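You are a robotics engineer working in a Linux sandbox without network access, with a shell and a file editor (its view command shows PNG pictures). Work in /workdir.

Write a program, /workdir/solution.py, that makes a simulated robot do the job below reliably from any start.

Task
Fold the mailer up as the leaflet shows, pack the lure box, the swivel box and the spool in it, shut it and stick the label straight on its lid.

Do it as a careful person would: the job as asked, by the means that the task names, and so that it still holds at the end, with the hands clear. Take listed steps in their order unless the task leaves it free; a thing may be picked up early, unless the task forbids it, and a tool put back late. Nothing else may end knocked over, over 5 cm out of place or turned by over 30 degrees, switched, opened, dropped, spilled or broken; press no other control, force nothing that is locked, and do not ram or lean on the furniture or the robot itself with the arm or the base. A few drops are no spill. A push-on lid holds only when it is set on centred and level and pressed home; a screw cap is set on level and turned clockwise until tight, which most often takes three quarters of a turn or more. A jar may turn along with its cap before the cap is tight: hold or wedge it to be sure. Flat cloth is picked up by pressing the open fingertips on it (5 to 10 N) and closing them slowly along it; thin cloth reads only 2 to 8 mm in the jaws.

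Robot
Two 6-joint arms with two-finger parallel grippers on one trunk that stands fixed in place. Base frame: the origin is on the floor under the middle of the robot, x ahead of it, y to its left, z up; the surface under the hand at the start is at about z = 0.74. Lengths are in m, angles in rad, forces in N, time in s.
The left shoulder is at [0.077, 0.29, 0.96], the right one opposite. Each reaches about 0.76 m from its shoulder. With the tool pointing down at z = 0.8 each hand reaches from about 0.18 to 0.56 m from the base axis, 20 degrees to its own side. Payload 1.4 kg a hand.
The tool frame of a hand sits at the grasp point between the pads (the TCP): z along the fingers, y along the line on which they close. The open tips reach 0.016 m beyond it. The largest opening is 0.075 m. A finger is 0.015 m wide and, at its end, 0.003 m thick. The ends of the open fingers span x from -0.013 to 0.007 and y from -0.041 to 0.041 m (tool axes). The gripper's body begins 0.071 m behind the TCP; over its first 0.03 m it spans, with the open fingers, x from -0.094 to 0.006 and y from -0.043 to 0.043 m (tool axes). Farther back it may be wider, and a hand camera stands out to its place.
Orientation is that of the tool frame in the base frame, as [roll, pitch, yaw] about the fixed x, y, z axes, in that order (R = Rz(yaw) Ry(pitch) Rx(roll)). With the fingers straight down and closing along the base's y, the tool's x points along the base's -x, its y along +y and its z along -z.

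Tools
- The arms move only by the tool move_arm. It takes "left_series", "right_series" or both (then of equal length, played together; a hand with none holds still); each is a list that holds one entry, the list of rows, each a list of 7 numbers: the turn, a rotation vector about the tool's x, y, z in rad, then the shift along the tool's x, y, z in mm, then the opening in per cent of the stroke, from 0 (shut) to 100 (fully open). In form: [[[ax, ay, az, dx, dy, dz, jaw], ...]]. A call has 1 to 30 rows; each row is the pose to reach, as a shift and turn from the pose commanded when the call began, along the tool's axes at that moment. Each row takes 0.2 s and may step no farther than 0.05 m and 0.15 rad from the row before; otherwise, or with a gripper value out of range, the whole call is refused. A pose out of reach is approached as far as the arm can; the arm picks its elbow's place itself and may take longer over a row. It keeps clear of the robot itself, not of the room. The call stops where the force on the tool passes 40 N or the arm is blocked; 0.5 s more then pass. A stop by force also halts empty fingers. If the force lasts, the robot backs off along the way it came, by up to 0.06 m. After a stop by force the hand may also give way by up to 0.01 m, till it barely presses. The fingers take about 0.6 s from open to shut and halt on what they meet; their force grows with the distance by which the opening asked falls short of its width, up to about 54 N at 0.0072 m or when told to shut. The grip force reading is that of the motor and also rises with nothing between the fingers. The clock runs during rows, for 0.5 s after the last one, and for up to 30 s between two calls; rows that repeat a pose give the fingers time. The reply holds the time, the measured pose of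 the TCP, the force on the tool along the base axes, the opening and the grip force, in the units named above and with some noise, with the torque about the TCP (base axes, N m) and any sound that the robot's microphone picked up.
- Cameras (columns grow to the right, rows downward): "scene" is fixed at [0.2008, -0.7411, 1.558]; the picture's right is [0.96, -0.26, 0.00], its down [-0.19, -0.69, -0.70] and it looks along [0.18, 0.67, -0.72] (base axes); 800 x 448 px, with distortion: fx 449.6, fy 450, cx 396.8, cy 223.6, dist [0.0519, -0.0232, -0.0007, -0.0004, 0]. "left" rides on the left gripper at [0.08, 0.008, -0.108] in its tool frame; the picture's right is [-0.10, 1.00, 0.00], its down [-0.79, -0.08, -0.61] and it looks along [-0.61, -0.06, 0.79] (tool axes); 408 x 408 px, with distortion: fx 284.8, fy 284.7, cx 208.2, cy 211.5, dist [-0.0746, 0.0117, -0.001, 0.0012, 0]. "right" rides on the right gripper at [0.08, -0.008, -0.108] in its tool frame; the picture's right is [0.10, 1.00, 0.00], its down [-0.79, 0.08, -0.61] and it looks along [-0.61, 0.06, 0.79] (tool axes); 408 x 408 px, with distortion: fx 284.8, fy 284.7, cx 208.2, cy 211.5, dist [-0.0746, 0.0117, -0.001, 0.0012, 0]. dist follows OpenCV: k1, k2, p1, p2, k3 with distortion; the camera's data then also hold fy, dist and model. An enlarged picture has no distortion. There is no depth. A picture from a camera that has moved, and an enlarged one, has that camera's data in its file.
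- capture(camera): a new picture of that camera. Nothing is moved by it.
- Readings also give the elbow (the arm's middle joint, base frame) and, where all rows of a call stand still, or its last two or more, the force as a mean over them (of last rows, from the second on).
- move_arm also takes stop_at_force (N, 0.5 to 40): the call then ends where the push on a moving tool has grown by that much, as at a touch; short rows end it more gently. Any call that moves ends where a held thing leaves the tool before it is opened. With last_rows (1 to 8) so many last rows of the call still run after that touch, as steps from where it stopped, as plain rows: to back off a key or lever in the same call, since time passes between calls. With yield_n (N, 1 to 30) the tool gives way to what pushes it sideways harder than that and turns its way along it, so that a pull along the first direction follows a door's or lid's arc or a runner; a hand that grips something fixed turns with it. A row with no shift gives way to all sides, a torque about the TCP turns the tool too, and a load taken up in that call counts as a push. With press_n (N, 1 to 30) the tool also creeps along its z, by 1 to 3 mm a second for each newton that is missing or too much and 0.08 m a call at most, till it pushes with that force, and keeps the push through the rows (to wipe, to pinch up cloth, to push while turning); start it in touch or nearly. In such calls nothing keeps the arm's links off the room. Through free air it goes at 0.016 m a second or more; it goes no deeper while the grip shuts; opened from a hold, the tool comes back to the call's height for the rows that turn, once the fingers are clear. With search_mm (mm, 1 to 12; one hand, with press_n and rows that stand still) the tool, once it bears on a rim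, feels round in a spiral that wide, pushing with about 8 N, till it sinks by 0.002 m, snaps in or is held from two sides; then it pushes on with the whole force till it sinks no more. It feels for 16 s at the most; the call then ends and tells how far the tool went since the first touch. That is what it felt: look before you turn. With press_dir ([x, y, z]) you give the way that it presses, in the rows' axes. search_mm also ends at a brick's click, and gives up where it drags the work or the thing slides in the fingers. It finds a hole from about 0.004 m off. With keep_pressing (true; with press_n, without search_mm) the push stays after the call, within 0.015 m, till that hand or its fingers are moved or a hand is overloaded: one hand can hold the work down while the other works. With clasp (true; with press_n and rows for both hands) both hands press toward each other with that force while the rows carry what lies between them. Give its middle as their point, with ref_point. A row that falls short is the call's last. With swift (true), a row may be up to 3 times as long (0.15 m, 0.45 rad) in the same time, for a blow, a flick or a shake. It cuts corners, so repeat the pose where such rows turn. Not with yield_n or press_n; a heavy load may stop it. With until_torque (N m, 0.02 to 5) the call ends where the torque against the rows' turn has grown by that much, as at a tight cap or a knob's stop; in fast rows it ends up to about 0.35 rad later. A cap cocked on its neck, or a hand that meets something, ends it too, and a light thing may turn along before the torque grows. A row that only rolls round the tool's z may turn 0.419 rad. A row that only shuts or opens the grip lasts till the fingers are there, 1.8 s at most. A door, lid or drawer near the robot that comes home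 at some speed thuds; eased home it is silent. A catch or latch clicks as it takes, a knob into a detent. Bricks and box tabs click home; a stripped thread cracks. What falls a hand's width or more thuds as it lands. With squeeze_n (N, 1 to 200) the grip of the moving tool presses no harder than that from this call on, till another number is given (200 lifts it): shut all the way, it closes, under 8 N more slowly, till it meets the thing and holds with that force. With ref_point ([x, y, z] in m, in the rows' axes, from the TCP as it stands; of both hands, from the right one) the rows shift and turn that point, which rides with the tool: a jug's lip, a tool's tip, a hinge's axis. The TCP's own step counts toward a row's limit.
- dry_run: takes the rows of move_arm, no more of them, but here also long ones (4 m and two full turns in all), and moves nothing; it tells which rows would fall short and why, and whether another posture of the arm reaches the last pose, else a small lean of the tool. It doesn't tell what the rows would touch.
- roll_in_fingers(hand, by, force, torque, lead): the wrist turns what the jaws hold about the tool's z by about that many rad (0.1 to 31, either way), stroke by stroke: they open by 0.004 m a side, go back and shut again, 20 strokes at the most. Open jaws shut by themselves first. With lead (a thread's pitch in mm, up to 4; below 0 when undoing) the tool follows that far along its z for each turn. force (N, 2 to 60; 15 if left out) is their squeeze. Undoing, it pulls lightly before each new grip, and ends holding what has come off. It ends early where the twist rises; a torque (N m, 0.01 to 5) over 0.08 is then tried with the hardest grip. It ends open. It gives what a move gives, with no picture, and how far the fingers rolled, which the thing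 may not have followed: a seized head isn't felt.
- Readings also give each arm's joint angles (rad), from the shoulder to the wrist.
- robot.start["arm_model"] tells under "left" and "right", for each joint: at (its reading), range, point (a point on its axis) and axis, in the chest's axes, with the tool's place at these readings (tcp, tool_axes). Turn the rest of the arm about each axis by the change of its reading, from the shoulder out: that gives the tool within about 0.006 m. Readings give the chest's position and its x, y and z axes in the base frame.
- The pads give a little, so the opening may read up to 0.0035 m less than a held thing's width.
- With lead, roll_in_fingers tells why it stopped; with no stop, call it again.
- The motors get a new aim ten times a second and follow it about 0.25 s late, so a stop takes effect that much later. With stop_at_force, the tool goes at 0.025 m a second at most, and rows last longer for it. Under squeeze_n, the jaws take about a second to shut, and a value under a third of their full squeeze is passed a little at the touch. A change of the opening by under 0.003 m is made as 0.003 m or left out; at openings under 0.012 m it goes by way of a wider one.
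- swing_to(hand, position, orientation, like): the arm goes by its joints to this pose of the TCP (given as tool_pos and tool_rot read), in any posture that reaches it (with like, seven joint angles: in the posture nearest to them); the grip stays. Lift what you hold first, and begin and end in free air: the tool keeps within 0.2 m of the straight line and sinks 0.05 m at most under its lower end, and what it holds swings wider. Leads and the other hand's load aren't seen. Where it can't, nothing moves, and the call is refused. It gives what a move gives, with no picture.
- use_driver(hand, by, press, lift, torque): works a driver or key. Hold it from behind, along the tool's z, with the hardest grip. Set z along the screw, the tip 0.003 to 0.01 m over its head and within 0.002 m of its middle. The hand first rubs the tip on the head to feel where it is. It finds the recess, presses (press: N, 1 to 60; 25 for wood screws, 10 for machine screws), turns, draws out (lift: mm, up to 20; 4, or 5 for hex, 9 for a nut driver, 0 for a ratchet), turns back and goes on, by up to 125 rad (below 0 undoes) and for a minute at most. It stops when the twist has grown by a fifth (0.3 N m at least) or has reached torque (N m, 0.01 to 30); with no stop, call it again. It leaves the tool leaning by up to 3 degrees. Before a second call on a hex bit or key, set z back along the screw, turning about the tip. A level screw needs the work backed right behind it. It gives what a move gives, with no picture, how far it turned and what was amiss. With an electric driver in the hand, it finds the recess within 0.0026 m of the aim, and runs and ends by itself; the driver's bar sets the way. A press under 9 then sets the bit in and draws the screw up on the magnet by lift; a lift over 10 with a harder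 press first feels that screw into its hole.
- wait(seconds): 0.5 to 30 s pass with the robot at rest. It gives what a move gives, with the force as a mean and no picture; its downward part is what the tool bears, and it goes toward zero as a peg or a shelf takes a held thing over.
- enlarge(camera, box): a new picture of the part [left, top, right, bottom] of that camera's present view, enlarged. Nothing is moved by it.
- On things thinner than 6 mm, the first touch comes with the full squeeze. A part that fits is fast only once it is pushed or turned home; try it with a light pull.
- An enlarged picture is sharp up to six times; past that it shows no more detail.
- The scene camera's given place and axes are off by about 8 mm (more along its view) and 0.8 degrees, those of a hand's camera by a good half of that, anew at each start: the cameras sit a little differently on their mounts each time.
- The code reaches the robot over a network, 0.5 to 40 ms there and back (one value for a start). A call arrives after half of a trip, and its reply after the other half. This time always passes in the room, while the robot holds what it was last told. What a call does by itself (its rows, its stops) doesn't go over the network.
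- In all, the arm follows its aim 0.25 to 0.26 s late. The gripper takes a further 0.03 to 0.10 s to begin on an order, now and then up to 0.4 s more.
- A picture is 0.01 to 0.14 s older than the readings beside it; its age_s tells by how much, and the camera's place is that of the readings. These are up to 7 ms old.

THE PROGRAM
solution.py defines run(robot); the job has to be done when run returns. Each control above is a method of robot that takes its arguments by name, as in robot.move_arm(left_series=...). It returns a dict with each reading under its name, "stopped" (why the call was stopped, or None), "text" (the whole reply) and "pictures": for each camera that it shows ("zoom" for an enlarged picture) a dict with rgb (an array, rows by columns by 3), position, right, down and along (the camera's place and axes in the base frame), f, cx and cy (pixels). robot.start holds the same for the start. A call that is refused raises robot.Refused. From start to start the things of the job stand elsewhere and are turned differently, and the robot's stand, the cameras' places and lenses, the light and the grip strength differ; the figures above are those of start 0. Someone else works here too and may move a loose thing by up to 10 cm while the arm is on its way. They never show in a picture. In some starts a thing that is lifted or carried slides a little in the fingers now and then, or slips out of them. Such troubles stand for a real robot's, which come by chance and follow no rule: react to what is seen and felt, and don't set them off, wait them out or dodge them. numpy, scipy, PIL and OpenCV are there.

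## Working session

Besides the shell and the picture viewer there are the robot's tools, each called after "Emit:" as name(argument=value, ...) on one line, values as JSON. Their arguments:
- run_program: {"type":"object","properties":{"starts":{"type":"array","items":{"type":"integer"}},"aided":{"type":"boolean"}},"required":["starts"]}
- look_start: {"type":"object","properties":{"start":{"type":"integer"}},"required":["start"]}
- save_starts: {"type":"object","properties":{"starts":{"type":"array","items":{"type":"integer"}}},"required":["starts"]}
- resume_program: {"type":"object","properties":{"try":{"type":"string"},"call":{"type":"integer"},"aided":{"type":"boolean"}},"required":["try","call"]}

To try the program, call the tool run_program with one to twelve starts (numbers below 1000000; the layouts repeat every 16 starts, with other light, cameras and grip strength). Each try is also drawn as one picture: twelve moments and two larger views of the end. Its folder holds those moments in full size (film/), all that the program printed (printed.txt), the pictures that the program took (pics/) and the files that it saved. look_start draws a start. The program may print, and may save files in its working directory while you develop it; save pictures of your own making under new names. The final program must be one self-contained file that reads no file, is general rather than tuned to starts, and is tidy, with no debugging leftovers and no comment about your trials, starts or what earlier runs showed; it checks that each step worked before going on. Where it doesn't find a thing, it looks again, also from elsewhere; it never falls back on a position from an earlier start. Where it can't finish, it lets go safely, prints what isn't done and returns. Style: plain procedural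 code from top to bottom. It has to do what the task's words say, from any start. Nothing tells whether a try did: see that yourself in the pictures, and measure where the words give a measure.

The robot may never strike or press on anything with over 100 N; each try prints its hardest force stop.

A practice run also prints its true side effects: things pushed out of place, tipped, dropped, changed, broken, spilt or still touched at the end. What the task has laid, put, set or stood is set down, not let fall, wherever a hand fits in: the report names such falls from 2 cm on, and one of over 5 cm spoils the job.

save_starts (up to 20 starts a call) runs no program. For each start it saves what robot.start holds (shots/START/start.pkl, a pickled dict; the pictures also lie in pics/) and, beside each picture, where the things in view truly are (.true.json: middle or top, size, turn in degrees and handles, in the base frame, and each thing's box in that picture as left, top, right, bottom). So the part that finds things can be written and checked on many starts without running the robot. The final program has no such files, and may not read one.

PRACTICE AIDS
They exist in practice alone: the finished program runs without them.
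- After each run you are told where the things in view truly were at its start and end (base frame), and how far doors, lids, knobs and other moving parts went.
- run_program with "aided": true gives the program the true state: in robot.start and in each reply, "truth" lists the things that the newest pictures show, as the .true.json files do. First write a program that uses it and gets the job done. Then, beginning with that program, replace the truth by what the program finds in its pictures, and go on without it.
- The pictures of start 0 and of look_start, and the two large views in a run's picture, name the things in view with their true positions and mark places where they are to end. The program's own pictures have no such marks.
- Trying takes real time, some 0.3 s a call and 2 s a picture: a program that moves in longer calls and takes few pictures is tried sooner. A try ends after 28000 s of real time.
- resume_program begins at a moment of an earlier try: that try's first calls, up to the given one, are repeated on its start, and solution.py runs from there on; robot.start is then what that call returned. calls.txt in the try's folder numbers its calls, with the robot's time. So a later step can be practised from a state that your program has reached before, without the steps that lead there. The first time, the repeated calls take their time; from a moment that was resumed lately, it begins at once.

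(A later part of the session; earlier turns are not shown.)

```bash
cd /workdir; ls; ls src dev; wc -l src/* dev/*.py
```

```text
dev
pics
runs
shots
solution.py
src
start0
v
dev:
base0.py
dbg.py
e1.py
e10.py
e11.py
e12.py
e13.py
e14.py
e15.py
e16.py
e2.py
e3.py
e4.py
e5.py
e6.py
e7.py
e8.py
e9.py
fitarm.py
kin.py
mk.sh
mont.py
probe1.pkl
vis0.py

src:
10_arm.py
20_cam.py
30_blank.py
40_model.py
  267 src/10_arm.py
   92 src/20_cam.py
  142 src/30_blank.py
   21 src/40_model.py
   45 dev/base0.py
   80 dev/dbg.py
   20 dev/e1.py
   27 dev/e10.py
   21 dev/e11.py
   27 dev/e12.py
   18 dev/e13.py
   39 dev/e14.py
   31 dev/e15.py
   30 dev/e16.py
   30 dev/e2.py
   26 dev/e3.py
   49 dev/e4.py
   22 dev/e5.py
   20 dev/e6.py
   22 dev/e7.py
   18 dev/e8.py
   19 dev/e9.py
   15 dev/fitarm.py
   29 dev/kin.py
   14 dev/mont.py
   27 dev/vis0.py
 1151 total
```

```bash
cd /workdir; cat src/10_arm.py
```

```text
import numpy as np
import cv2
from scipy.optimize import least_squares
from scipy.spatial.transform import Rotation as Rot

TABLE = 0.74
HANDS = ('left', 'right')
SIDE = {'left': 1, 'right': -1}
OTHER = {'left': 'right', 'right': 'left'}
UP = np.array([0, 0, 1.0])

S = {}      # what the program knows so far: readings, calibration, places


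class Failed(Exception):
    """A step did not work and cannot be put right."""


# ---------------------------------------------------------------- poses

def unit(v):
    return np.asarray(v, float) / np.linalg.norm(v)


def turn(axis, angle):
    """Rotation matrix about x, y or z (0, 1, 2); angle in rad."""
    c, s = np.cos(angle), np.sin(angle)
    i, j = (axis + 1) % 3, (axis + 2) % 3
    R = np.eye(3)
    R[i, i], R[i, j], R[j, i], R[j, j] = c, -s, s, c
    return R


def frame(p=(0, 0, 0), R=np.eye(3)):
    T = np.eye(4)
    T[:3, :3], T[:3, 3] = R, p
    return T


def small(v):
    """The pose of a rotation vector followed by a shift."""
    return frame(v[3:6], cv2.Rodrigues(np.array(v[:3], float))[0])


def flat(x, y, yaw, z=TABLE):
    return frame([x, y, z], turn(2, yaw))


def inv(T):
    return frame(-T[:3, :3].T @ T[:3, 3], T[:3, :3].T)


def put(T, X):
    return np.asarray(X) @ T[:3, :3].T + T[:3, 3]


def shifted(T, d):
    return frame(T[:3, 3] + d, T[:3, :3])


def rotvec(R):
    return Rot.from_matrix(R[:3, :3]).as_rotvec()


def yaw_of(T):
    return np.arctan2(T[1, 0], T[0, 0])


def wrap(a, period=2 * np.pi):
    return (a + period / 2) % period - period / 2


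# ---------------------------------------------------------------- arms
# A hand's pose is that of its fingertips' middle, with the tool's axes.

TO_TIP = frame([0, 0, 0.016])
WRIST_TO_TIP = np.array([0.044, 0, 0.1823])
TOOL_AT_ZERO = np.array([[0, 0, 1.0], [0, 1, 0], [-1, 0, 0]])
LIMITS = np.array([[-2.5, 2.5], [-1.536, 2.059], [0.45, 3.054], [-1.536, 1.536], [0.035, 3.107], [-2.059, 2.059]])
PLAY = np.radians(0.1)
STIFFNESS = np.array([80, 80, 80, 12, 12, 12.0])     # N m per rad
# The corners of the open gripper and of its camera.
HULL = np.array([[x, s * y, z] for s in (-1, 1) for x, y, z in [
    (0.006, 0.041, 0), (-0.006, 0.041, 0), (0.008, 0.06, -0.086), (-0.097, 0.06, -0.076),
    (-0.1, 0.045, -0.126), (0.1, 0.025, -0.116), (0.1, 0.025, -0.146)]])


def forward(h, q):
    s = SIDE[h]
    R = turn(2, -s * q[0])
    p = np.array([0.06, 0.3 * s, 0.96]) + R @ [0.02, 0, 0]
    for angle, link in ((q[1], [0, 0, 0.264]), (q[2] - np.pi / 2, [0.245, 0, 0.06]), (q[3], [0.074, 0, 0])):
        R = R @ turn(1, angle)
        p = p + R @ link
    R = R @ turn(2, s * (q[4] - np.pi / 2)) @ turn(0, -s * q[5]) @ TOOL_AT_ZERO
    return frame(p + R @ WRIST_TO_TIP, R)


def joints_for(h, T):
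    """The joint angles for a pose; beyond its reach the elbow comes out stretched."""
    s = SIDE[h]
    w = T[:3, 3] - T[:3, :3] @ WRIST_TO_TIP - [0.06, 0.3 * s, 0.96]
    swing = np.arctan2(w[1], w[0])
    M = turn(2, -swing) @ T[:3, :3] @ TOOL_AT_ZERO.T
    pitch = wrap(np.arctan2(-M[2, 0], M[0, 0]) - np.pi / 2) + np.pi / 2
    x, z = np.hypot(w[0], w[1]) - 0.02 - 0.074 * np.cos(pitch), w[2] + 0.074 * np.sin(pitch)
    upper, fore = 0.264, np.hypot(0.245, 0.06)
    bend = np.arccos(np.clip((x * x + z * z - upper ** 2 - fore ** 2) / (2 * upper * fore), -1, 1))
    shoulder = np.arctan2(x, z) - np.arctan2(fore * np.sin(bend), upper + fore * np.cos(bend))
    elbow = bend + np.arctan2(0.06, 0.245)
    return np.array([-s * swing, shoulder, elbow, pitch - shoulder - elbow + np.pi / 2,
                     np.pi / 2 + s * np.arcsin(np.clip(M[1, 0], -1, 1)), -s * np.arctan2(-M[1, 2], M[1, 1])])


def room(h, T):
    """How far (rad) the tightest joint is from its end at this pose."""
    q = joints_for(h, T) - S['offset'][h]
    return min((q - LIMITS[:, 0]).min(), (LIMITS[:, 1] - q).min())


def read_pose(h):
    r = S['reply']
    return frame(r[h + '_tool_pos'], Rot.from_euler('xyz', r[h + '_tool_rot']).as_matrix()) @ TO_TIP


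def hand(h):
    """Where the hand truly is, by its calibrated readings."""
    return forward(h, joints_for(h, read_pose(h)) + S['offset'][h] - PLAY * S['way'][h])


def note(reply):
    for h in HANDS:
        moved = np.delete(np.array(reply[h + '_joint angles']) - S['reply'][h + '_joint angles'], 2)
        S['way'][h] = np.clip(S['way'][h] + moved / 0.004, -1, 1)
    S['reply'] = reply


def trailing(q, sense):
    """How far the joints' friction holds them behind their orders when they turn in these senses."""
    pitch = q[1] + q[2] + q[3] - np.pi / 2
    load = 8.85 * np.sin(q[1]) + 4.82 + 0.87 * np.cos(pitch)
    friction = [0.41, 0.38 + 0.1 * load, 0.89, 0.63 + 0.66 * abs(np.cos(pitch) * np.sin(q[4])),
                0.72 + 0.455 * abs(np.sin(pitch) * np.cos(q[4])), 0.65]
    return np.radians(sense * friction - [0, 0.02 * load, 0.12, 0.08, 0.06, 0])


def sag(h, q, force):
    """How far the joints give when the fingertips push with this force."""
    tip = forward(h, q)[:3, 3]
    return np.array([(forward(h, q + 1e-4 * e)[:3, 3] - tip) @ force for e in np.eye(6)]) / 1e-4 / STIFFNESS


def orders_for(h, poses, push):
    """The joint orders that take the hand through the poses. The push is one to end with, or one for each pose."""
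    if push.ndim == 1:
        push = np.linspace(S['push'][h], push, len(poses) + 1)[1:]
    orders, last, give = [], joints_for(h, S['aim'][h]), sag(h, joints_for(h, S['aim'][h]), S['push'][h])
    for k, T in enumerate(poses):
        q, force = joints_for(h, T), push[min(k, len(push) - 1)]
        before, give = give, sag(h, q, force) if force.any() else np.zeros(6)
        S['sense'][h] = np.clip(S['sense'][h] + (q - last + give - before) / 0.002, -1, 1)
        orders.append(q - S['offset'][h] + trailing(q, S['sense'][h]) + give + S['trim'][h])
        last = q
    S['aim'][h], S['push'][h] = poses[-1], push[-1]
    return orders


def rows_needed(h, a, b):
    D = TO_TIP @ inv(forward(h, a)) @ forward(h, b) @ inv(TO_TIP)
    return int(max(np.linalg.norm(D[:3, 3]) / 0.04, np.linalg.norm(rotvec(D)) / 0.14)) + 1


def play(paths, jaw=None, push=None, **options):
    """Run the hands through their lists of poses, a pose a row. False if that was cut short."""
    S['jaw'].update(jaw or {})
    count = max(len(p) for p in paths.values())
    orders = {h: [S['order'][h]] + orders_for(h, (list(p) + [p[-1]] * count)[:count],
                                              np.array((push or {}).get(h, S['push'][h]), float))
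              for h, p in paths.items()}
    rows = []
    for k in range(count):
        n = max(rows_needed(h, *q[k:k + 2]) for h, q in orders.items())
        rows += [{h: q[k] + (q[k + 1] - q[k]) * i / n for h, q in orders.items()} for i in range(1, n + 1)]
    for first in range(0, len(rows), 30):
        series = {}
        for h in paths:
            start = TO_TIP @ inv(forward(h, S['order'][h]))
            steps = [start @ forward(h, row[h]) @ inv(TO_TIP) for row in rows[first:first + 30]]
            series[h + '_series'] = [[[*map(float, rotvec(D)), *map(float, 1000 * D[:3, 3]), float(S['jaw'][h])]
                                      for D in steps]]
            S['order'][h] = rows[first:first + 30][-1][h]
        note(S['robot'].move_arm(**series, **options))
        if S['reply']['stopped'] or 'out of reach' in S['reply']['text']:
            for h in paths:
                sync(h)
            return False
    return True


def sync(h):
    """Make the hand's order, and our record of it, the place where it is."""
    T = read_pose(h) @ inv(TO_TIP)
    try:
        note(S['robot'].swing_to(hand=h, position=T[:3, 3].tolist(),
                                 orientation=Rot.from_matrix(T[:3, :3]).as_euler('xyz').tolist()))
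    except S['robot'].Refused:
        pass
    S['order'][h], S['aim'][h] = joints_for(h, T @ TO_TIP), hand(h)
    S['sense'][h], S['trim'][h], S['push'][h] = np.zeros(6), np.zeros(6), np.zeros(3)


def line(A, B, step=0.02, swing=0.09):
    """Poses on the straight way from A (left out) to B."""
    v, d = rotvec(inv(A) @ B), B[:3, 3] - A[:3, 3]
    n = int(max(1, np.ceil(np.linalg.norm(d) / step), np.ceil(np.linalg.norm(v) / swing)))
    return [frame(A[:3, 3] + d * k / n, A[:3, :3] @ cv2.Rodrigues(v * k / n)[0]) for k in range(1, n + 1)]


def lines(A, stops, step=0.02, swing=0.09):
    return [T for a, b in zip([A] + list(stops), stops) for T in line(a, b, step, swing)]


def arc(h, A, B):
    """Poses on the way from A (left out) to B along which the joints turn evenly."""
    a, b = joints_for(h, A), joints_for(h, B)
    coarse = [forward(h, a + (b - a) * k / 8) for k in range(9)]
    n = 8 * max(max(np.linalg.norm(P[:3, 3] - Q[:3, 3]) / 0.024, np.linalg.norm(rotvec(inv(P) @ Q)) / 0.11)
                for P, Q in zip(coarse, coarse[1:]))
    n = int(max(n, np.abs(b - a).max() / 0.11)) + 1
    return [forward(h, a + (b - a) * k / n) for k in range(1, n + 1)]


def move(h, *stops, step=0.02, jaw=None, push=None, rest=0, **options):
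    """Move one hand in straight lines through the stops."""
    path = lines(S['aim'][h], stops, step)
    return play({h: path + path[-1:] * rest}, None if jaw is None else {h: jaw},
                None if push is None else {h: push}, **options)


def grip(h, jaw, **options):
    """Set the opening (per cent) and return the width that is reached."""
    play({h: [S['aim'][h]] * 5}, {h: jaw}, **options)
    return S['reply'][h + '_grip_width']


def begin(robot):
    S.update(robot=robot, reply=robot.start)
    for key in ('offset', 'way', 'sense', 'trim'):
        S[key] = {h: np.zeros(6) for h in HANDS}
    S['push'] = {h: np.zeros(3) for h in HANDS}
    S['aim'] = {h: read_pose(h) for h in HANDS}
    S['order'] = {h: joints_for(h, read_pose(h)) for h in HANDS}
    S['jaw'] = {h: 100 for h in HANDS}
    S['mount'] = {h: MOUNT[h] for h in HANDS}
    S['scene'] = np.eye(4)


def pointing(p, heading, lean, roll=0):
    """A hand at p, leaning its fingers by `lean` degrees from straight down toward `heading`.
    At roll 0 the fingers' straight edges and the camera are on the side it leans away from."""
    heading, lean, roll = np.radians([heading, lean, roll])
    return frame(p, turn(2, heading) @ turn(1, -lean) @ turn(2, roll) @ np.diag([-1.0, 1, -1]))


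def parked(h):
    return pointing([0.27, 0.44 * SIDE[h], 0.93], 34 * SIDE[h], 0)
```

```bash
cd /workdir; cat src/20_cam.py src/30_blank.py src/40_model.py dev/dbg.py
```

```text
# ---------------------------------------------------------------- cameras

def nominal_mount(s):
    along = unit([-0.6086, -0.0602 * s, 0.7912])
    right = unit(np.cross([-0.7875, -0.0775 * s, -0.6114], along))
    return frame([0.08, 0.0078 * s, -0.1238], np.c_[right, np.cross(along, right), along])


MOUNT = {h: nominal_mount(SIDE[h]) for h in HANDS}
TIP_MARKS = np.array([[0.0064, -0.039, -0.0032], [0.0064, 0.039, -0.0032]])     # open fingertips, as pictured


def place_camera(pic):
    """Give the picture its camera's calibrated pose."""
    h = pic['camera']
    if h == 'scene':
        pic['T'] = pic['given'] @ S['scene']
    else:
        pic['hand'] = forward(h, pic['q'] + S['offset'][h])
        pic['T'] = pic['hand'] @ S['mount'][h]
    return pic


def picture(camera, box=None):
    if box is None:
        pic = S['robot'].capture(camera=camera)['pictures'][camera]
    else:
        pic = S['robot'].enlarge(camera=camera, box=[int(b) for b in box])['pictures']['zoom']
    axes = Rot.from_matrix(np.c_[pic['right'], pic['down'], pic['along']]).as_matrix()
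    pic = dict(pic, camera=camera, given=frame(pic['position'], axes))
    if camera != 'scene':
        pic['q'] = joints_for(camera, pic['given'] @ inv(MOUNT[camera])) - PLAY * S['way'][camera]
    return place_camera(pic)


def project(pic, X, T=None):
    T = pic['T'] if T is None else T
    d = (np.asarray(X) - T[:3, 3]) @ T[:3, :3]
    depth = np.maximum(d[..., 2], 1e-3)
    x, y = d[..., 0] / depth, d[..., 1] / depth
    if 'dist' in pic:
        k1, k2, p1, p2 = pic['dist'][:4]
        r2 = np.minimum(x * x + y * y, 1.5)
        f = 1 + k1 * r2 + k2 * r2 * r2
        x, y = x * f + 2 * p1 * x * y + p2 * (r2 + 2 * x * x), y * f + p1 * (r2 + 2 * y * y) + 2 * p2 * x * y
    return np.stack([pic['cx'] + pic['f'] * x, pic['cy'] + pic.get('fy', pic['f']) * y], -1)


def in_view(pic, uv, border=3):
    rows, cols = pic['rgb'].shape[:2]
    return (uv.min(-1) > border) & (uv[..., 0] < cols - 1 - border) & (uv[..., 1] < rows - 1 - border)


def sample(image, uv):
    uv = np.clip(uv, -9, 9999).astype(np.float32)
    if uv.ndim == 2:
        return sample(image, uv[None])[0]
    return cv2.remap(image, uv[..., 0], uv[..., 1], cv2.INTER_LINEAR, borderMode=cv2.BORDER_REPLICATE)


def find_steps(image, uv, normal, reach):
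    """Along each normal, where the image drops most: the places and the drops."""
    s = np.arange(-reach - 1, reach + 1.1, 0.5)
    profile = sample(image, uv[:, None] + s[None, :, None] * normal[:, None])
    drop = profile[:, :-2] - profile[:, 2:]
    i, k = np.arange(len(uv)), drop[:, 1:-1].argmax(1) + 1
    a, b, c = drop[i, k - 1], drop[i, k], drop[i, k + 1]
    d = s[k + 1] + np.clip(0.25 * (a - c) / np.minimum(a - 2 * b + c, -1e-3), -0.5, 0.5)
    return uv + d[:, None] * normal, np.where((b >= a) & (b >= c), b, 0)


def normals(pic, X, along, outward, T=None):
    """Pixels of edge points and the unit normals there, pointing outward."""
    uv = project(pic, X, T)
    t = project(pic, X + 0.001 * along, T) - uv
    n = np.c_[t[:, 1], -t[:, 0]] / (np.linalg.norm(t, axis=1)[:, None] + 1e-9)
    return uv, n * np.where(np.sum(n * (project(pic, X + 0.001 * outward, T) - uv), 1) < 0, -1, 1)[:, None]


def edge_points(polygon, step, trim=0.002):
    """Points along an anticlockwise polygon at z = 0, with the edges' directions and outward normals."""
    P, D = [], []
    for a, b in zip(polygon, np.roll(polygon, -1, 0)):
        length = np.linalg.norm(b - a)
        if length > 2 * trim + 0.001:
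            n = max(1, int((length - 2 * trim) / step))
            P += [a + (b - a) * (trim + (k + 0.5) / n * (length - 2 * trim)) / length for k in range(n)]
            D += [(b - a) / length] * n
    P, D = np.pad(P, ((0, 0), (0, 1))), np.pad(D, ((0, 0), (0, 1)))
    return P, D, np.cross(D, UP)


# ---------------------------------------------------------------- the flat blank, and calibration on it
# The mailer's frame: origin on the table under the middle of its floor, x to its right, y toward its lid.

CARD = 0.003
HALF_OUTLINE = [
    (0, -109.6), (5.5, -111), (9.6, -115), (11.1, -120.5), (90.3, -120.5), (90.3, -118.7), (108.6, -117.3),
    (133.2, -102.5), (133.2, -55), (129.3, -51), (100, -49), (166.9, -49), (166.9, -44.7), (244.2, -41.7),
    (244.2, -10.5), (247, -8), (247, 8), (244.2, 10.5), (244.2, 41.7), (166.9, 44.7), (166.9, 49), (100, 49),
    (129.3, 51), (133.2, 55), (133.2, 102.5), (108.6, 117.3), (90.3, 118.7), (92.1, 124.6), (102.9, 127.8),
    (113.9, 133.3), (123.4, 139.9), (138.2, 153.7), (146, 163), (146, 183.5), (82.6, 206.3), (82.6, 213.3),
    (77.4, 213.3), (77.4, 258.5), (76.2, 265.3), (72, 272.7), (64, 278.4), (55.7, 280)]
OUTLINE = np.array(HALF_OUTLINE + [(-x, y) for x, y in HALF_OUTLINE[:0:-1]]) / 1000


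def blank_edges():
    P, D, N = edge_points(OUTLINE, 0.006)
    slit = (np.abs(P[:, 0]) < 0.137) & (np.abs(np.abs(P[:, 1]) - 0.05) < 0.004) | (
        np.abs(P[:, 0]) < 0.1) & (np.abs(P[:, 1] - 0.122) < 0.006)
    return P[~slit] + [0, 0, CARD], D[~slit], N[~slit]


BLANK_EDGES = blank_edges()


def tan_of(pic):
    """An image that is high on card and low on the grey table."""
    rgb = pic['rgb'].astype(np.float32)
    return cv2.GaussianBlur(rgb[..., 0] - rgb[..., 2], (0, 0), 0.7)


def fit_blank(pic, M, reaches=(24, 16, 10, 5, 3)):
    """Fit the outline of the blank, guessed at M, in one picture, with the camera free to move.
    Returns the blank's pose as that camera's given pose sees it, and the matched edge points."""
    P, D, N = BLANK_EDGES
    tan, grey = tan_of(pic), pic['rgb'].astype(np.float32).mean(2)
    C = inv(M) @ pic['T']
    for reach in reaches:
        uv, n = normals(pic, P, D, N, C)
        e, drop = find_steps(tan, uv, n, reach)
        ok = in_view(pic, e) & (drop > 5) & (sample(grey, e + 5 * n) > 0.4 * sample(grey, e - 4 * n))
        if ok.sum() < 50:
            return None
        fit = least_squares(lambda v: np.r_[np.sum((project(pic, P[ok], C @ small(v)) - e[ok]) * n[ok], 1), 20 * v],
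                            np.zeros(6), loss='cauchy', f_scale=max(0.4, reach / 8), x_scale=[0.01] * 3 + [0.003] * 3,
                            max_nfev=12)
        C = C @ small(fit.x)
    good = np.flatnonzero(ok)[np.abs(fit.fun[:-6]) < 0.8]
    if len(good) < max(60, 0.7 * ok.sum()):
        return None
    return dict(pic=pic, C=C, P=P[good], e=e[good], n=n[good])


def view_pose(h, target, heading, lean, roll, distance):
    """The hand's pose at which the target shows just above the fingertips."""
    T = pointing([0, 0, 0], heading, lean, roll)
    C = T @ MOUNT[h]
    return shifted(T, target - put(C, distance * unit([0, -0.1, 1])))


def clear_way(h, path, floor):
    hull = np.vstack([put(T, HULL) for T in path])
    return hull[:, 2].min() > floor and hull[:, 0].max() < 0.62 and min(room(h, T) for T in path) > 0.1


def calibration_views(h, M, count):
    """Views of the blank in arm postures that differ as much as they can."""
    target = put(M, [0, 0.04, 0])
    views = [view_pose(h, target, -SIDE[h] * heading, lean, roll, distance)
             for heading in (-20, 20, 60, 100, 140) for lean in (0, 20, 40) for roll in (-120, -80, -40, 0, 40, 80, 120)
             for distance in (0.29, 0.36)]
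    views = [T for T in views if clear_way(h, [T], 0.835) and (T @ MOUNT[h])[2, 2] < -0.6
             and put(T, HULL)[:, 0].min() > 0.2 and SIDE[h] * T[1, 3] > -0.17]
    Q = np.array([joints_for(h, T) for T in views]) * [2, 1.5, 1.5, 1.5, 1.5, 0.6]
    chosen = [int(np.argmin(np.linalg.norm(Q - Q.mean(0), axis=1)))]
    while len(chosen) < min(count, len(views)):
        chosen.append(int(np.argmax(np.linalg.norm(Q[:, None] - Q[chosen], axis=2).min(1))))
    return [views[i] for i in chosen[:1] + sorted(chosen[1:], key=lambda i: Q[i, 5])]


def find_fingertips(pics):
    """The two open fingertips: what stays dark in all of a hand camera's pictures."""
    still = np.percentile([p['rgb'][..., 0] for p in pics], 80, axis=0).astype(np.float32)
    tips = []
    for left in (90, 248):
        patch = cv2.resize(still[140:220, left:left + 80], None, fx=5, fy=5, interpolation=cv2.INTER_CUBIC)
        dark = (patch < np.percentile(patch, [3, 60]).mean()).astype(np.uint8)
        _, labels, stats, _ = cv2.connectedComponentsWithStats(dark)
        v, u = np.nonzero(labels == 1 + stats[1:, 4].argmax())
        end = v < v.min() + 20
        tips.append([(u[end].mean() - 2) / 5 + left, (v[end].mean() - 2) / 5 + 140])
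    return np.array(tips)


def solve_calibration():
    """Joint offsets, camera mounts and the blank's places that best explain all the outline fits."""
    fits, places = S['fits'], S['places']
    aims = {h: joints_for(h, S['aim'][h]) - S['offset'][h] for h in HANDS}
    spread = np.r_[np.tile([0.04] * 6 + [0.008] * 3 + [0.005] * 3, 2), [0.014] * 3 + [0.008, 0.008, 0.015]]

    def unpack(v):
        for k, h in enumerate(HANDS):
            S['offset'][h], S['mount'][h] = v[12 * k:12 * k + 6], MOUNT[h] @ small(v[12 * k + 6:12 * k + 12])
        S['scene'] = small(v[24:30])
        return [flat(*p) for p in v[30:].reshape(-1, 3)]

    def errors(v):
        blanks, out = unpack(v), [v[:30] / spread]
        for f in fits:
            C = inv(blanks[f['place']]) @ place_camera(f['pic'])['T']
            out.append(0.35 * np.sum((project(f['pic'], f['P'][::3], C) - f['e'][::3]) * f['n'][::3], 1))
        for h, (pic, tips) in S['tips'].items():
            out.append(2 * (project(pic, TIP_MARKS, S['mount'][h]) - tips).ravel())
        return np.concatenate(out)

    fit = least_squares(errors, np.r_[S.get('solved', np.zeros(30)), np.ravel(places)], loss='soft_l1',
                        x_scale=0.01, max_nfev=12)
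    S['solved'], S['places'] = fit.x[:30], fit.x[30:].reshape(-1, 3).tolist()
    S['box'] = unpack(fit.x)[-1]
    for h in HANDS:
        S['aim'][h] = forward(h, aims[h] + S['offset'][h])
    return np.median(np.abs(fit.fun)) / 0.35


def calibrate(M):
    S.update(fits=[], tips={}, places=[[M[0, 3], M[1, 3], yaw_of(M)]])
    for h in HANDS:
        pics = []
        for T in calibration_views(h, M, 8):
            path = arc(h, S['aim'][h], T)
            if clear_way(h, path, 0.825) and play({h: path + [T]}):
                pics.append(picture(h))
                fit = fit_blank(pics[-1], M)
                if fit:
                    S['fits'].append(dict(fit, place=0))
        S['tips'][h] = (pics[0], find_fingertips(pics))
        play({h: arc(h, S['aim'][h], parked(h))})
    fit = fit_blank(picture('scene'), M, (12, 8, 4, 2))
    if fit:
        S['fits'].append(dict(fit, place=0))
    return solve_calibration()



# ---------------------------------------------------------------- the mailer as hinged panels
# Sides are -1 (the mailer's left) and 1. A crease is (parent panel, distance from the origin, outward direction).

CREASES = {'front': ('floor', 0.0475, (0, -1, 0)), 'back': ('floor', 0.0475, (0, 1, 0)),
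           'lid': ('back', 0.1205, (0, 1, 0)), 'tuck': ('lid', 0.2124, (0, 1, 0))}
for s in (-1, 1):
    CREASES.update({('front ear', s): ('front', 0.0898, (s, 0, 0)), ('back ear', s): ('back', 0.0898, (s, 0, 0)),
                    ('outer', s): ('floor', 0.0932, (s, 0, 0)), ('top', s): (('outer', s), 0.1664, (s, 0, 0)),
                    ('inner', s): (('top', s), 0.1731, (s, 0, 0)), ('wing', s): ('lid', 0.082, (s, 0, 0))})


def panel(name, angles):
    """The move that takes a panel from the flat blank to its place at these crease angles (degrees)."""
    if name == 'floor':
        return np.eye(4)
    parent, distance, outward = CREASES[name]
    pivot = distance * np.array(outward) + [0, 0, CARD / 2]
    R = cv2.Rodrigues(np.cross(outward, UP) * np.radians(angles.get(name, 0)))[0]
    return panel(parent, angles) @ frame(pivot - R @ pivot, R)

# ======================= development only
import signal, pickle, time, os, sys, json, traceback
np.set_printoptions(precision=3, suppress=True, linewidth=170)
LOG=[]
class Spy:
    def __init__(s, robot, n=0): s.r=robot; s.start=robot.start; s.Refused=robot.Refused; s.n=n; s.truth={}; s.eat(robot.start)
    def eat(s,r):
        s.fresh=set()
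        for t in r.get('truth',[]): s.truth[t['name']]=t; s.fresh.add(t['name'])
    def __getattr__(s,name):
        def f(**k):
            r=getattr(s.r,name)(**k); s.n+=1; s.eat(r)
            LOG.append(dict(n=s.n,name=name,args={a:b for a,b in k.items() if 'series' not in a},r={a:b for a,b in r.items() if a!='pictures'},order={h:S['order'][h].copy() for h in HANDS},aim={h:S['aim'][h].copy() for h in HANDS},pics=r.get('pictures')))
            odd=[x for x in r['text'].split('\n') if 'reach' in x or 'sound' in x or 'heard' in x]
            if r.get('stopped') or odd: print('  !',s.n,r.get('stopped'),odd)
            return r
        return f
SHORT={'front wall':'F','back wall':'B','lid':'Lid','tuck flap':'Tuck'}
for a,b in (('left','l'),('right','r')):
    SHORT.update({a+' front ear':b+'fe',a+' back ear':b+'be',a+' outer wall':b+'O',a+' wall top':b+'T',a+' inner wall':b+'I',a+' lid wing':b+'W'})
def true_box():
    m=S['robot'].truth['mailer']; return flat(*m['centre'][:2],np.radians(m['yaw']))
def say(tag):
    R=S['robot']; m=R.truth.get('mailer')
    s=' '.join(f"{v}{'' if 'mailer '+k in R.fresh else '~'}={R.truth['mailer '+k]['now']:.0f}" for k,v in SHORT.items() if 'mailer '+k in R.truth and abs(R.truth['mailer '+k]['now'])>0.7)
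    print(f"[{R.n}] {tag}:",(f"M({m['centre'][0]*1000:.0f},{m['centre'][1]*1000:.0f},{m['centre'][2]*1000:.0f},y{m['yaw']:.0f},t{m['tilt']})" if m else ''),s)
def lag(h): 
    M=S.get('box',np.eye(4)); return (M[:3,:3].T@(hand(h)[:3,3]-S['aim'][h][:3,3])*1000).round(1)
def snap(name,r=0.17,c=None):
    if 'sc' not in S: S['sc']=picture('scene')
    p=S['sc']; c=S['box'][:3,3]+[0,0,0.04] if c is None else c; u=project(p,c); w=r*p['f']/np.linalg.norm(c-p['T'][:3,3])
    z=picture('scene',[max(0,u[0]-w*1.5),max(0,u[1]-w*.85),min(799,u[0]+w*1.5),min(447,u[1]+w*.85)])
    cv2.imwrite(f"s{S['robot'].n:03d}_{name}.png",z['rgb'][...,::-1]); return z
def mark(name):
    pickle.dump(dict(n=S['robot'].n,truth=S['robot'].truth,S={k:v for k,v in S.items() if k!='robot'}),open(f'state_{name}.pkl','wb')); print('== mark',name,S['robot'].n)
def resume(robot,path):
    d=pickle.load(open(path,'rb')); S.update(d['S']); S['robot']=Spy(robot,d['n']); S['robot'].truth={**d['truth'],**S['robot'].truth}
def guarded(body,seconds):
    def ring(*a): raise TimeoutError('watchdog')
    signal.signal(signal.SIGALRM,ring); signal.alarm(seconds)
    try: body()
    except Exception: traceback.print_exc(file=sys.stdout)
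    finally:
        signal.alarm(0); pickle.dump(LOG,open('log.pkl','wb'))
def at(p,heading,lean,roll=0,off=(0,0,0),M=None):
    M=S['box'] if M is None else M
    return M@pointing(np.array(p)/1000,heading,lean,roll)@frame(-np.array(off)/1000)
def where(h,off=(0,0,0)): return (put(inv(S['box']),put(hand(h),np.array(off)/1000))*1000).round(1)
def force(h): return (S['box'][:3,:3].T@S['reply'][h+'_contact_force']).round(1)
def start_cal(robot):
    begin(Spy(robot)); M=true_box()
    play({h:arc(h,S['aim'][h],parked(h)) for h in HANDS})
    print('res',calibrate(M),len(S['fits']),S['places'])
    mark('cal')
KEYS={'front':'front wall','back':'back wall','lid':'lid','tuck':'tuck flap'}
for s_,n_ in ((-1,'left'),(1,'right')):
    KEYS.update({('front ear',s_):n_+' front ear',('back ear',s_):n_+' back ear',('outer',s_):n_+' outer wall',('top',s_):n_+' wall top',('inner',s_):n_+' inner wall',('wing',s_):n_+' lid wing'})
def true_angles():
    t=S['robot'].truth; return {k:t['mailer '+v]['now'] for k,v in KEYS.items() if 'mailer '+v in t}
def pt(name,p,a): return put(panel(name,a),np.array(p)/1000)*1000
def dry(paths):
    ser={}
    for h,p in paths.items():
        st=TO_TIP@inv(forward(h,S['order'][h])); 
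        ser[h+'_series']=[[[*map(float,rotvec(D)),*map(float,1000*D[:3,3]),float(S['jaw'][h])] for D in [st@T@inv(TO_TIP) for T in p]]]
    return S['robot'].r.dry_run(**ser)['text']
def two(p,heading,lean,side,roll,off=(0,0,0)):
    """lean toward heading, then lean by side (deg) toward heading+90"""
    R=turn(2,np.radians(heading))@turn(1,-np.radians(lean))@turn(0,np.radians(side))@turn(2,np.radians(roll))@np.diag([-1.0,1,-1])
    return S['box']@frame(np.array(p)/1000,R)@frame(-np.array(off)/1000)
def both(stops,step=0.02,rest=1,**k):
    paths={h:[] for h in stops}; cur={h:S['aim'][h] for h in stops}
    for i in range(len(next(iter(stops.values())))):
        n=max(len(line(cur[h],stops[h][i],step)) for h in stops)
        for h in stops:
            A,B=cur[h],stops[h][i]; v,d=rotvec(inv(A)@B),B[:3,3]-A[:3,3]
            paths[h]+=[frame(A[:3,3]+d*j/n,A[:3,:3]@cv2.Rodrigues(v*j/n)[0]) for j in range(1,n+1)]; cur[h]=B
    return play({h:p+p[-1:]*rest for h,p in paths.items()},**k)
def rebox(): picture('scene'); S['box']=shifted(true_box(),[-0.003,-0.0035,0])
```

```bash
cd /workdir; cat dev/e15.py; echo ------; cat dev/e16.py; echo -----; cat dev/e10.py; echo ----; cat dev/fitarm.py; cat dev/mk.sh
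```

```text
def run(robot):
    def body():
        resume(robot,'/workdir/runs/010_start0/state_cal.pkl')
        P=lambda h,y,z:at([-SIDE[h]*152,y,z],90-SIDE[h]*60,12,SIDE[h]*30)
        play({h:arc(h,S['aim'][h],P(h,66,40)) for h in HANDS},{h:0 for h in HANDS})
        both({h:[P(h,66,8)] for h in HANDS}); both({h:[P(h,66,-1)] for h in HANDS},step=0.004); print([where(h) for h in HANDS])
        for y in (15,):
            both({h:[P(h,y,-1)] for h in HANDS},step=0.008); print([where(h) for h in HANDS],end=' '); picture('left'); say('push')
        both({h:[P(h,28,30)] for h in HANDS}); rebox(); say('pushed')
        R=S['box'][:3,:3]; X=-45
        def ang(): picture('left'); a=true_angles(); return a['front'],S['robot'].truth['mailer']['tilt']
        def hold(x,y):
            H=at([x,y,2],180,45,-90)
            move('right',shifted(S['aim']['right'],[0,0,0.02]),push=[0,0,0]); move('right',shifted(H,[0,0,0.02]),H); move('right',H,push=[0,0,-14],rest=2); print('hold',where('right'))
        L=lambda q:two(q,90,8,-15,-90)
        play({'left':arc('left',S['aim']['left'],L([X,-70,70]))})
        hold(10,-20)
        move('left',L([X,-128,30]),L([X,-128,-14]),L([X,-117,-12]),step=0.008); print(hand('left')[:3,3],where('left'))
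        mark('under')
        def P(t,r=62): t=np.radians(t); return L([X,-47.5-r*np.cos(t)-4*np.sin(t),1.5+r*np.sin(t)])
        a=0
        for t in (30,60,90,120,145,170,200):
            if t==120: hold(10,25)
            if t==170: move('right',at([150,20,50],180,45,-90),push=[0,0,0])
            move('left',*[P(u) for u in np.arange(a,min(t,185)+1,5)],rest=1,push=[0,0,-8 if t==200 else 0]); h=ang(); f=force('left'); l=lag('left')
            a=max(0,h[0]-90)
            move('left',*[P(u) for u in np.arange(min(t,175),a-1,-7)],rest=1,push=[0,0,0]); print(t,'held',h,f,l,'free',ang())
            if h[0]<5: return
        snap('wall'); S['robot'].wait(seconds=25); print('later',ang()); say('end')
        mark('wall')
    guarded(body,500)
------
def run(robot):
    def body():
        resume(robot,'/workdir/runs/023_start0/state_under.pkl')
        R=S['box'][:3,:3]; X=-45
        def ang(): picture('left'); a=true_angles(); return a['front'],S['robot'].truth['mailer']['tilt']
        def hold(x,y):
            H=at([x,y,2],180,45,-90)
            move('right',shifted(S['aim']['right'],[0,0,0.02]),push=[0,0,0]); move('right',shifted(H,[0,0,0.02]),H); move('right',H,push=[0,0,-14],rest=2); print('hold',where('right'))
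        L=lambda q:two(q,90,8,-15,-90)
        def P(t):
            u=np.radians(min(t,68)); t=np.radians(t)
            if t<=u: return L([X,-47.5-73*np.cos(t)+15*0.375-3,1.5+73*np.sin(t)-15*.927])
            return L([X,-47.5-58*np.cos(t)-4*np.sin(t),1.5+58*np.sin(t)-4*min(0,np.cos(t))])
        def F(t,V,N):
            N=N*np.clip((70-t)/40,0,1); V=V*min(1,t/20); t=np.radians(t)
            return R@[0,N*np.cos(t)+V*np.sin(t),-N*np.sin(t)+V*np.cos(t)]
        move('left',P(0),push=F(0,0,5),rest=2)
        a=0
        for t in (15,30,60): 
            ts=np.arange(a,t+1,3); play({'left':[P(u) for u in ts]+[P(t)]},push={'left':[F(u,3,5) for u in ts]}); print(t,ang(),force('left'),lag('left')); a=t
        for t in (75,90,120,145,170,200):
            if t==120: hold(10,25)
            if t==170: move('right',at([150,20,50],180,45,-90),push=[0,0,0])
            ts=np.arange(a,min(t,180)+1,5); play({'left':[P(u) for u in ts]+[P(ts[-1])]},push={'left':[F(u,3 if t<200 else 10,0) for u in ts]}); h=ang(); f=force('left'); l=lag('left')
            a=max(10,h[0]-90)
            move('left',*[P(u) for u in np.arange(min(t,175),a-1,-7)],rest=1,push=[0,0,0]); print(t,'held',h,f,l,'free',ang(),force('left'))
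            if h[0]<5: return
        snap('wall'); S['robot'].wait(seconds=25); print('later',ang()); say('end')
        mark('wall')
    guarded(body,500)
-----
def run(robot):
    def body():
        resume(robot,'/workdir/runs/010_start0/state_lift.pkl')
        R=S['box'][:3,:3]; lean=10
        O,T,I,E=('outer',-1),('top',-1),('inner',-1),('front ear',-1)
        def ang(): 
            picture('left'); a=true_angles(); return [a.get(k) for k in (O,T,I,E,'front')]
        def go(*p,push=None,step=0.015,w=37.5,**k): move('left',*[at(q,0,lean,90,(0,w,0)) for q in p],step=step,rest=2,push=push,**k)
        w=lambda:(0,S['reply']['left_grip_width']*500,0)
        def swing(x,r,y,a0,a1,F,d=5):
            th=np.radians(np.arange(a0,a1+0.1,d))
            play({'left':[at([x-r*np.cos(t),y,z0+r*np.sin(t)],0,lean,90,(0,29.5,0)) for t in th]},push={'left':[R@[F*np.cos(t),0,-F*np.sin(t)] for t in th]})
            print('  held',a1,ang(),where('left',w()),force('left'))
        move('right',at([20,0,20],120,15,-30),at([75,0,20],150,25,-60),at([75,0,4],150,25,-60),push=[0,0,0]); move('right',S['aim']['right'],push=[0,0,-8],rest=2)
        for x,r,y in ((-170,74.2,-25),(-90,43.2,-85)):
            e=x-r
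            go([e-6,y,20],[e-6,y,8],jaw=100); print(where('left',w())); go([e-6,y,-1.5],step=0.003); print('down',where('left',w()),force('left'))
            grip('left',79); print('closed',where('left',w()),force('left'),S['reply']['left_grip_width']); picture('left')
            z0=where('left',w())[2]
            go([e,y,z0],w=29.5,push=R@[3,0,0]); print('pushed',where('left',w()),force('left'))
            swing(x,r,y,0,8,3,2); swing(x,r,y,8,32,3,4)
            for a in (32,62): swing(x,r,y,a,a+30,3)
            go([x-30,y,r+20],push=[0,0,0],w=29.5); print('free',ang())
            go([x-30,y,120],[-145,-85,120])
        snap('curl',0.2,put(S['box'],[-0.12,0,0.04])); S['robot'].wait(seconds=20); print('later',ang())
        mark('curl')
    guarded(body,500)
----
import pickle,sys
exec(open('/workdir/src/10_arm.py').read())
rec=pickle.load(open('/workdir/dev/probe1.pkl','rb'))
def pts(h,T):
    q=joints_for(h,T); s=SIDE[h]; R=turn(2,-s*q[0]); p=np.array([0.06,0.3*s,0.96])+R@[0.02,0,0]; J=[]
    for a,l in ((q[1],[0,0,.264]),(q[2]-np.pi/2,[.245,0,.06]),(q[3],[.074,0,0])):
        R=R@turn(1,a); p=p+R@l; J.append(p)
    return dict(body=put(T,[-0.044,0,-0.10]),mid=put(T,[-0.044,0,-0.14]),W=J[2],J4=J[1],cam=put(T,[0.085,0,-0.125]))
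for Tr,p,f in rec:
    k=(f[0]-1) if f else len(p)-1
    out=[]
    for T in (p[k-1],p[k]):
        a,b=pts('left',T),pts('right',Tr)
        out.append([np.linalg.norm(a[i]-b[j]) for i,j in (('body','body'),('mid','mid'),('W','W'),('J4','J4'),('cam','cam'))]+[min(np.linalg.norm(a['cam']-b['body']),np.linalg.norm(b['cam']-a['body']))])
    print('fail' if f else 'ok  ',np.round(np.array(out[1])*1000))
#!/bin/bash
cd /workdir; cat src/[1-8]*.py dev/dbg.py "$@" > solution.py; python3 -m pyflakes solution.py 2>/dev/null | grep -v "imported but\|redefinition" ; python3 -c "import ast;ast.parse(open('solution.py').read())"; date
```

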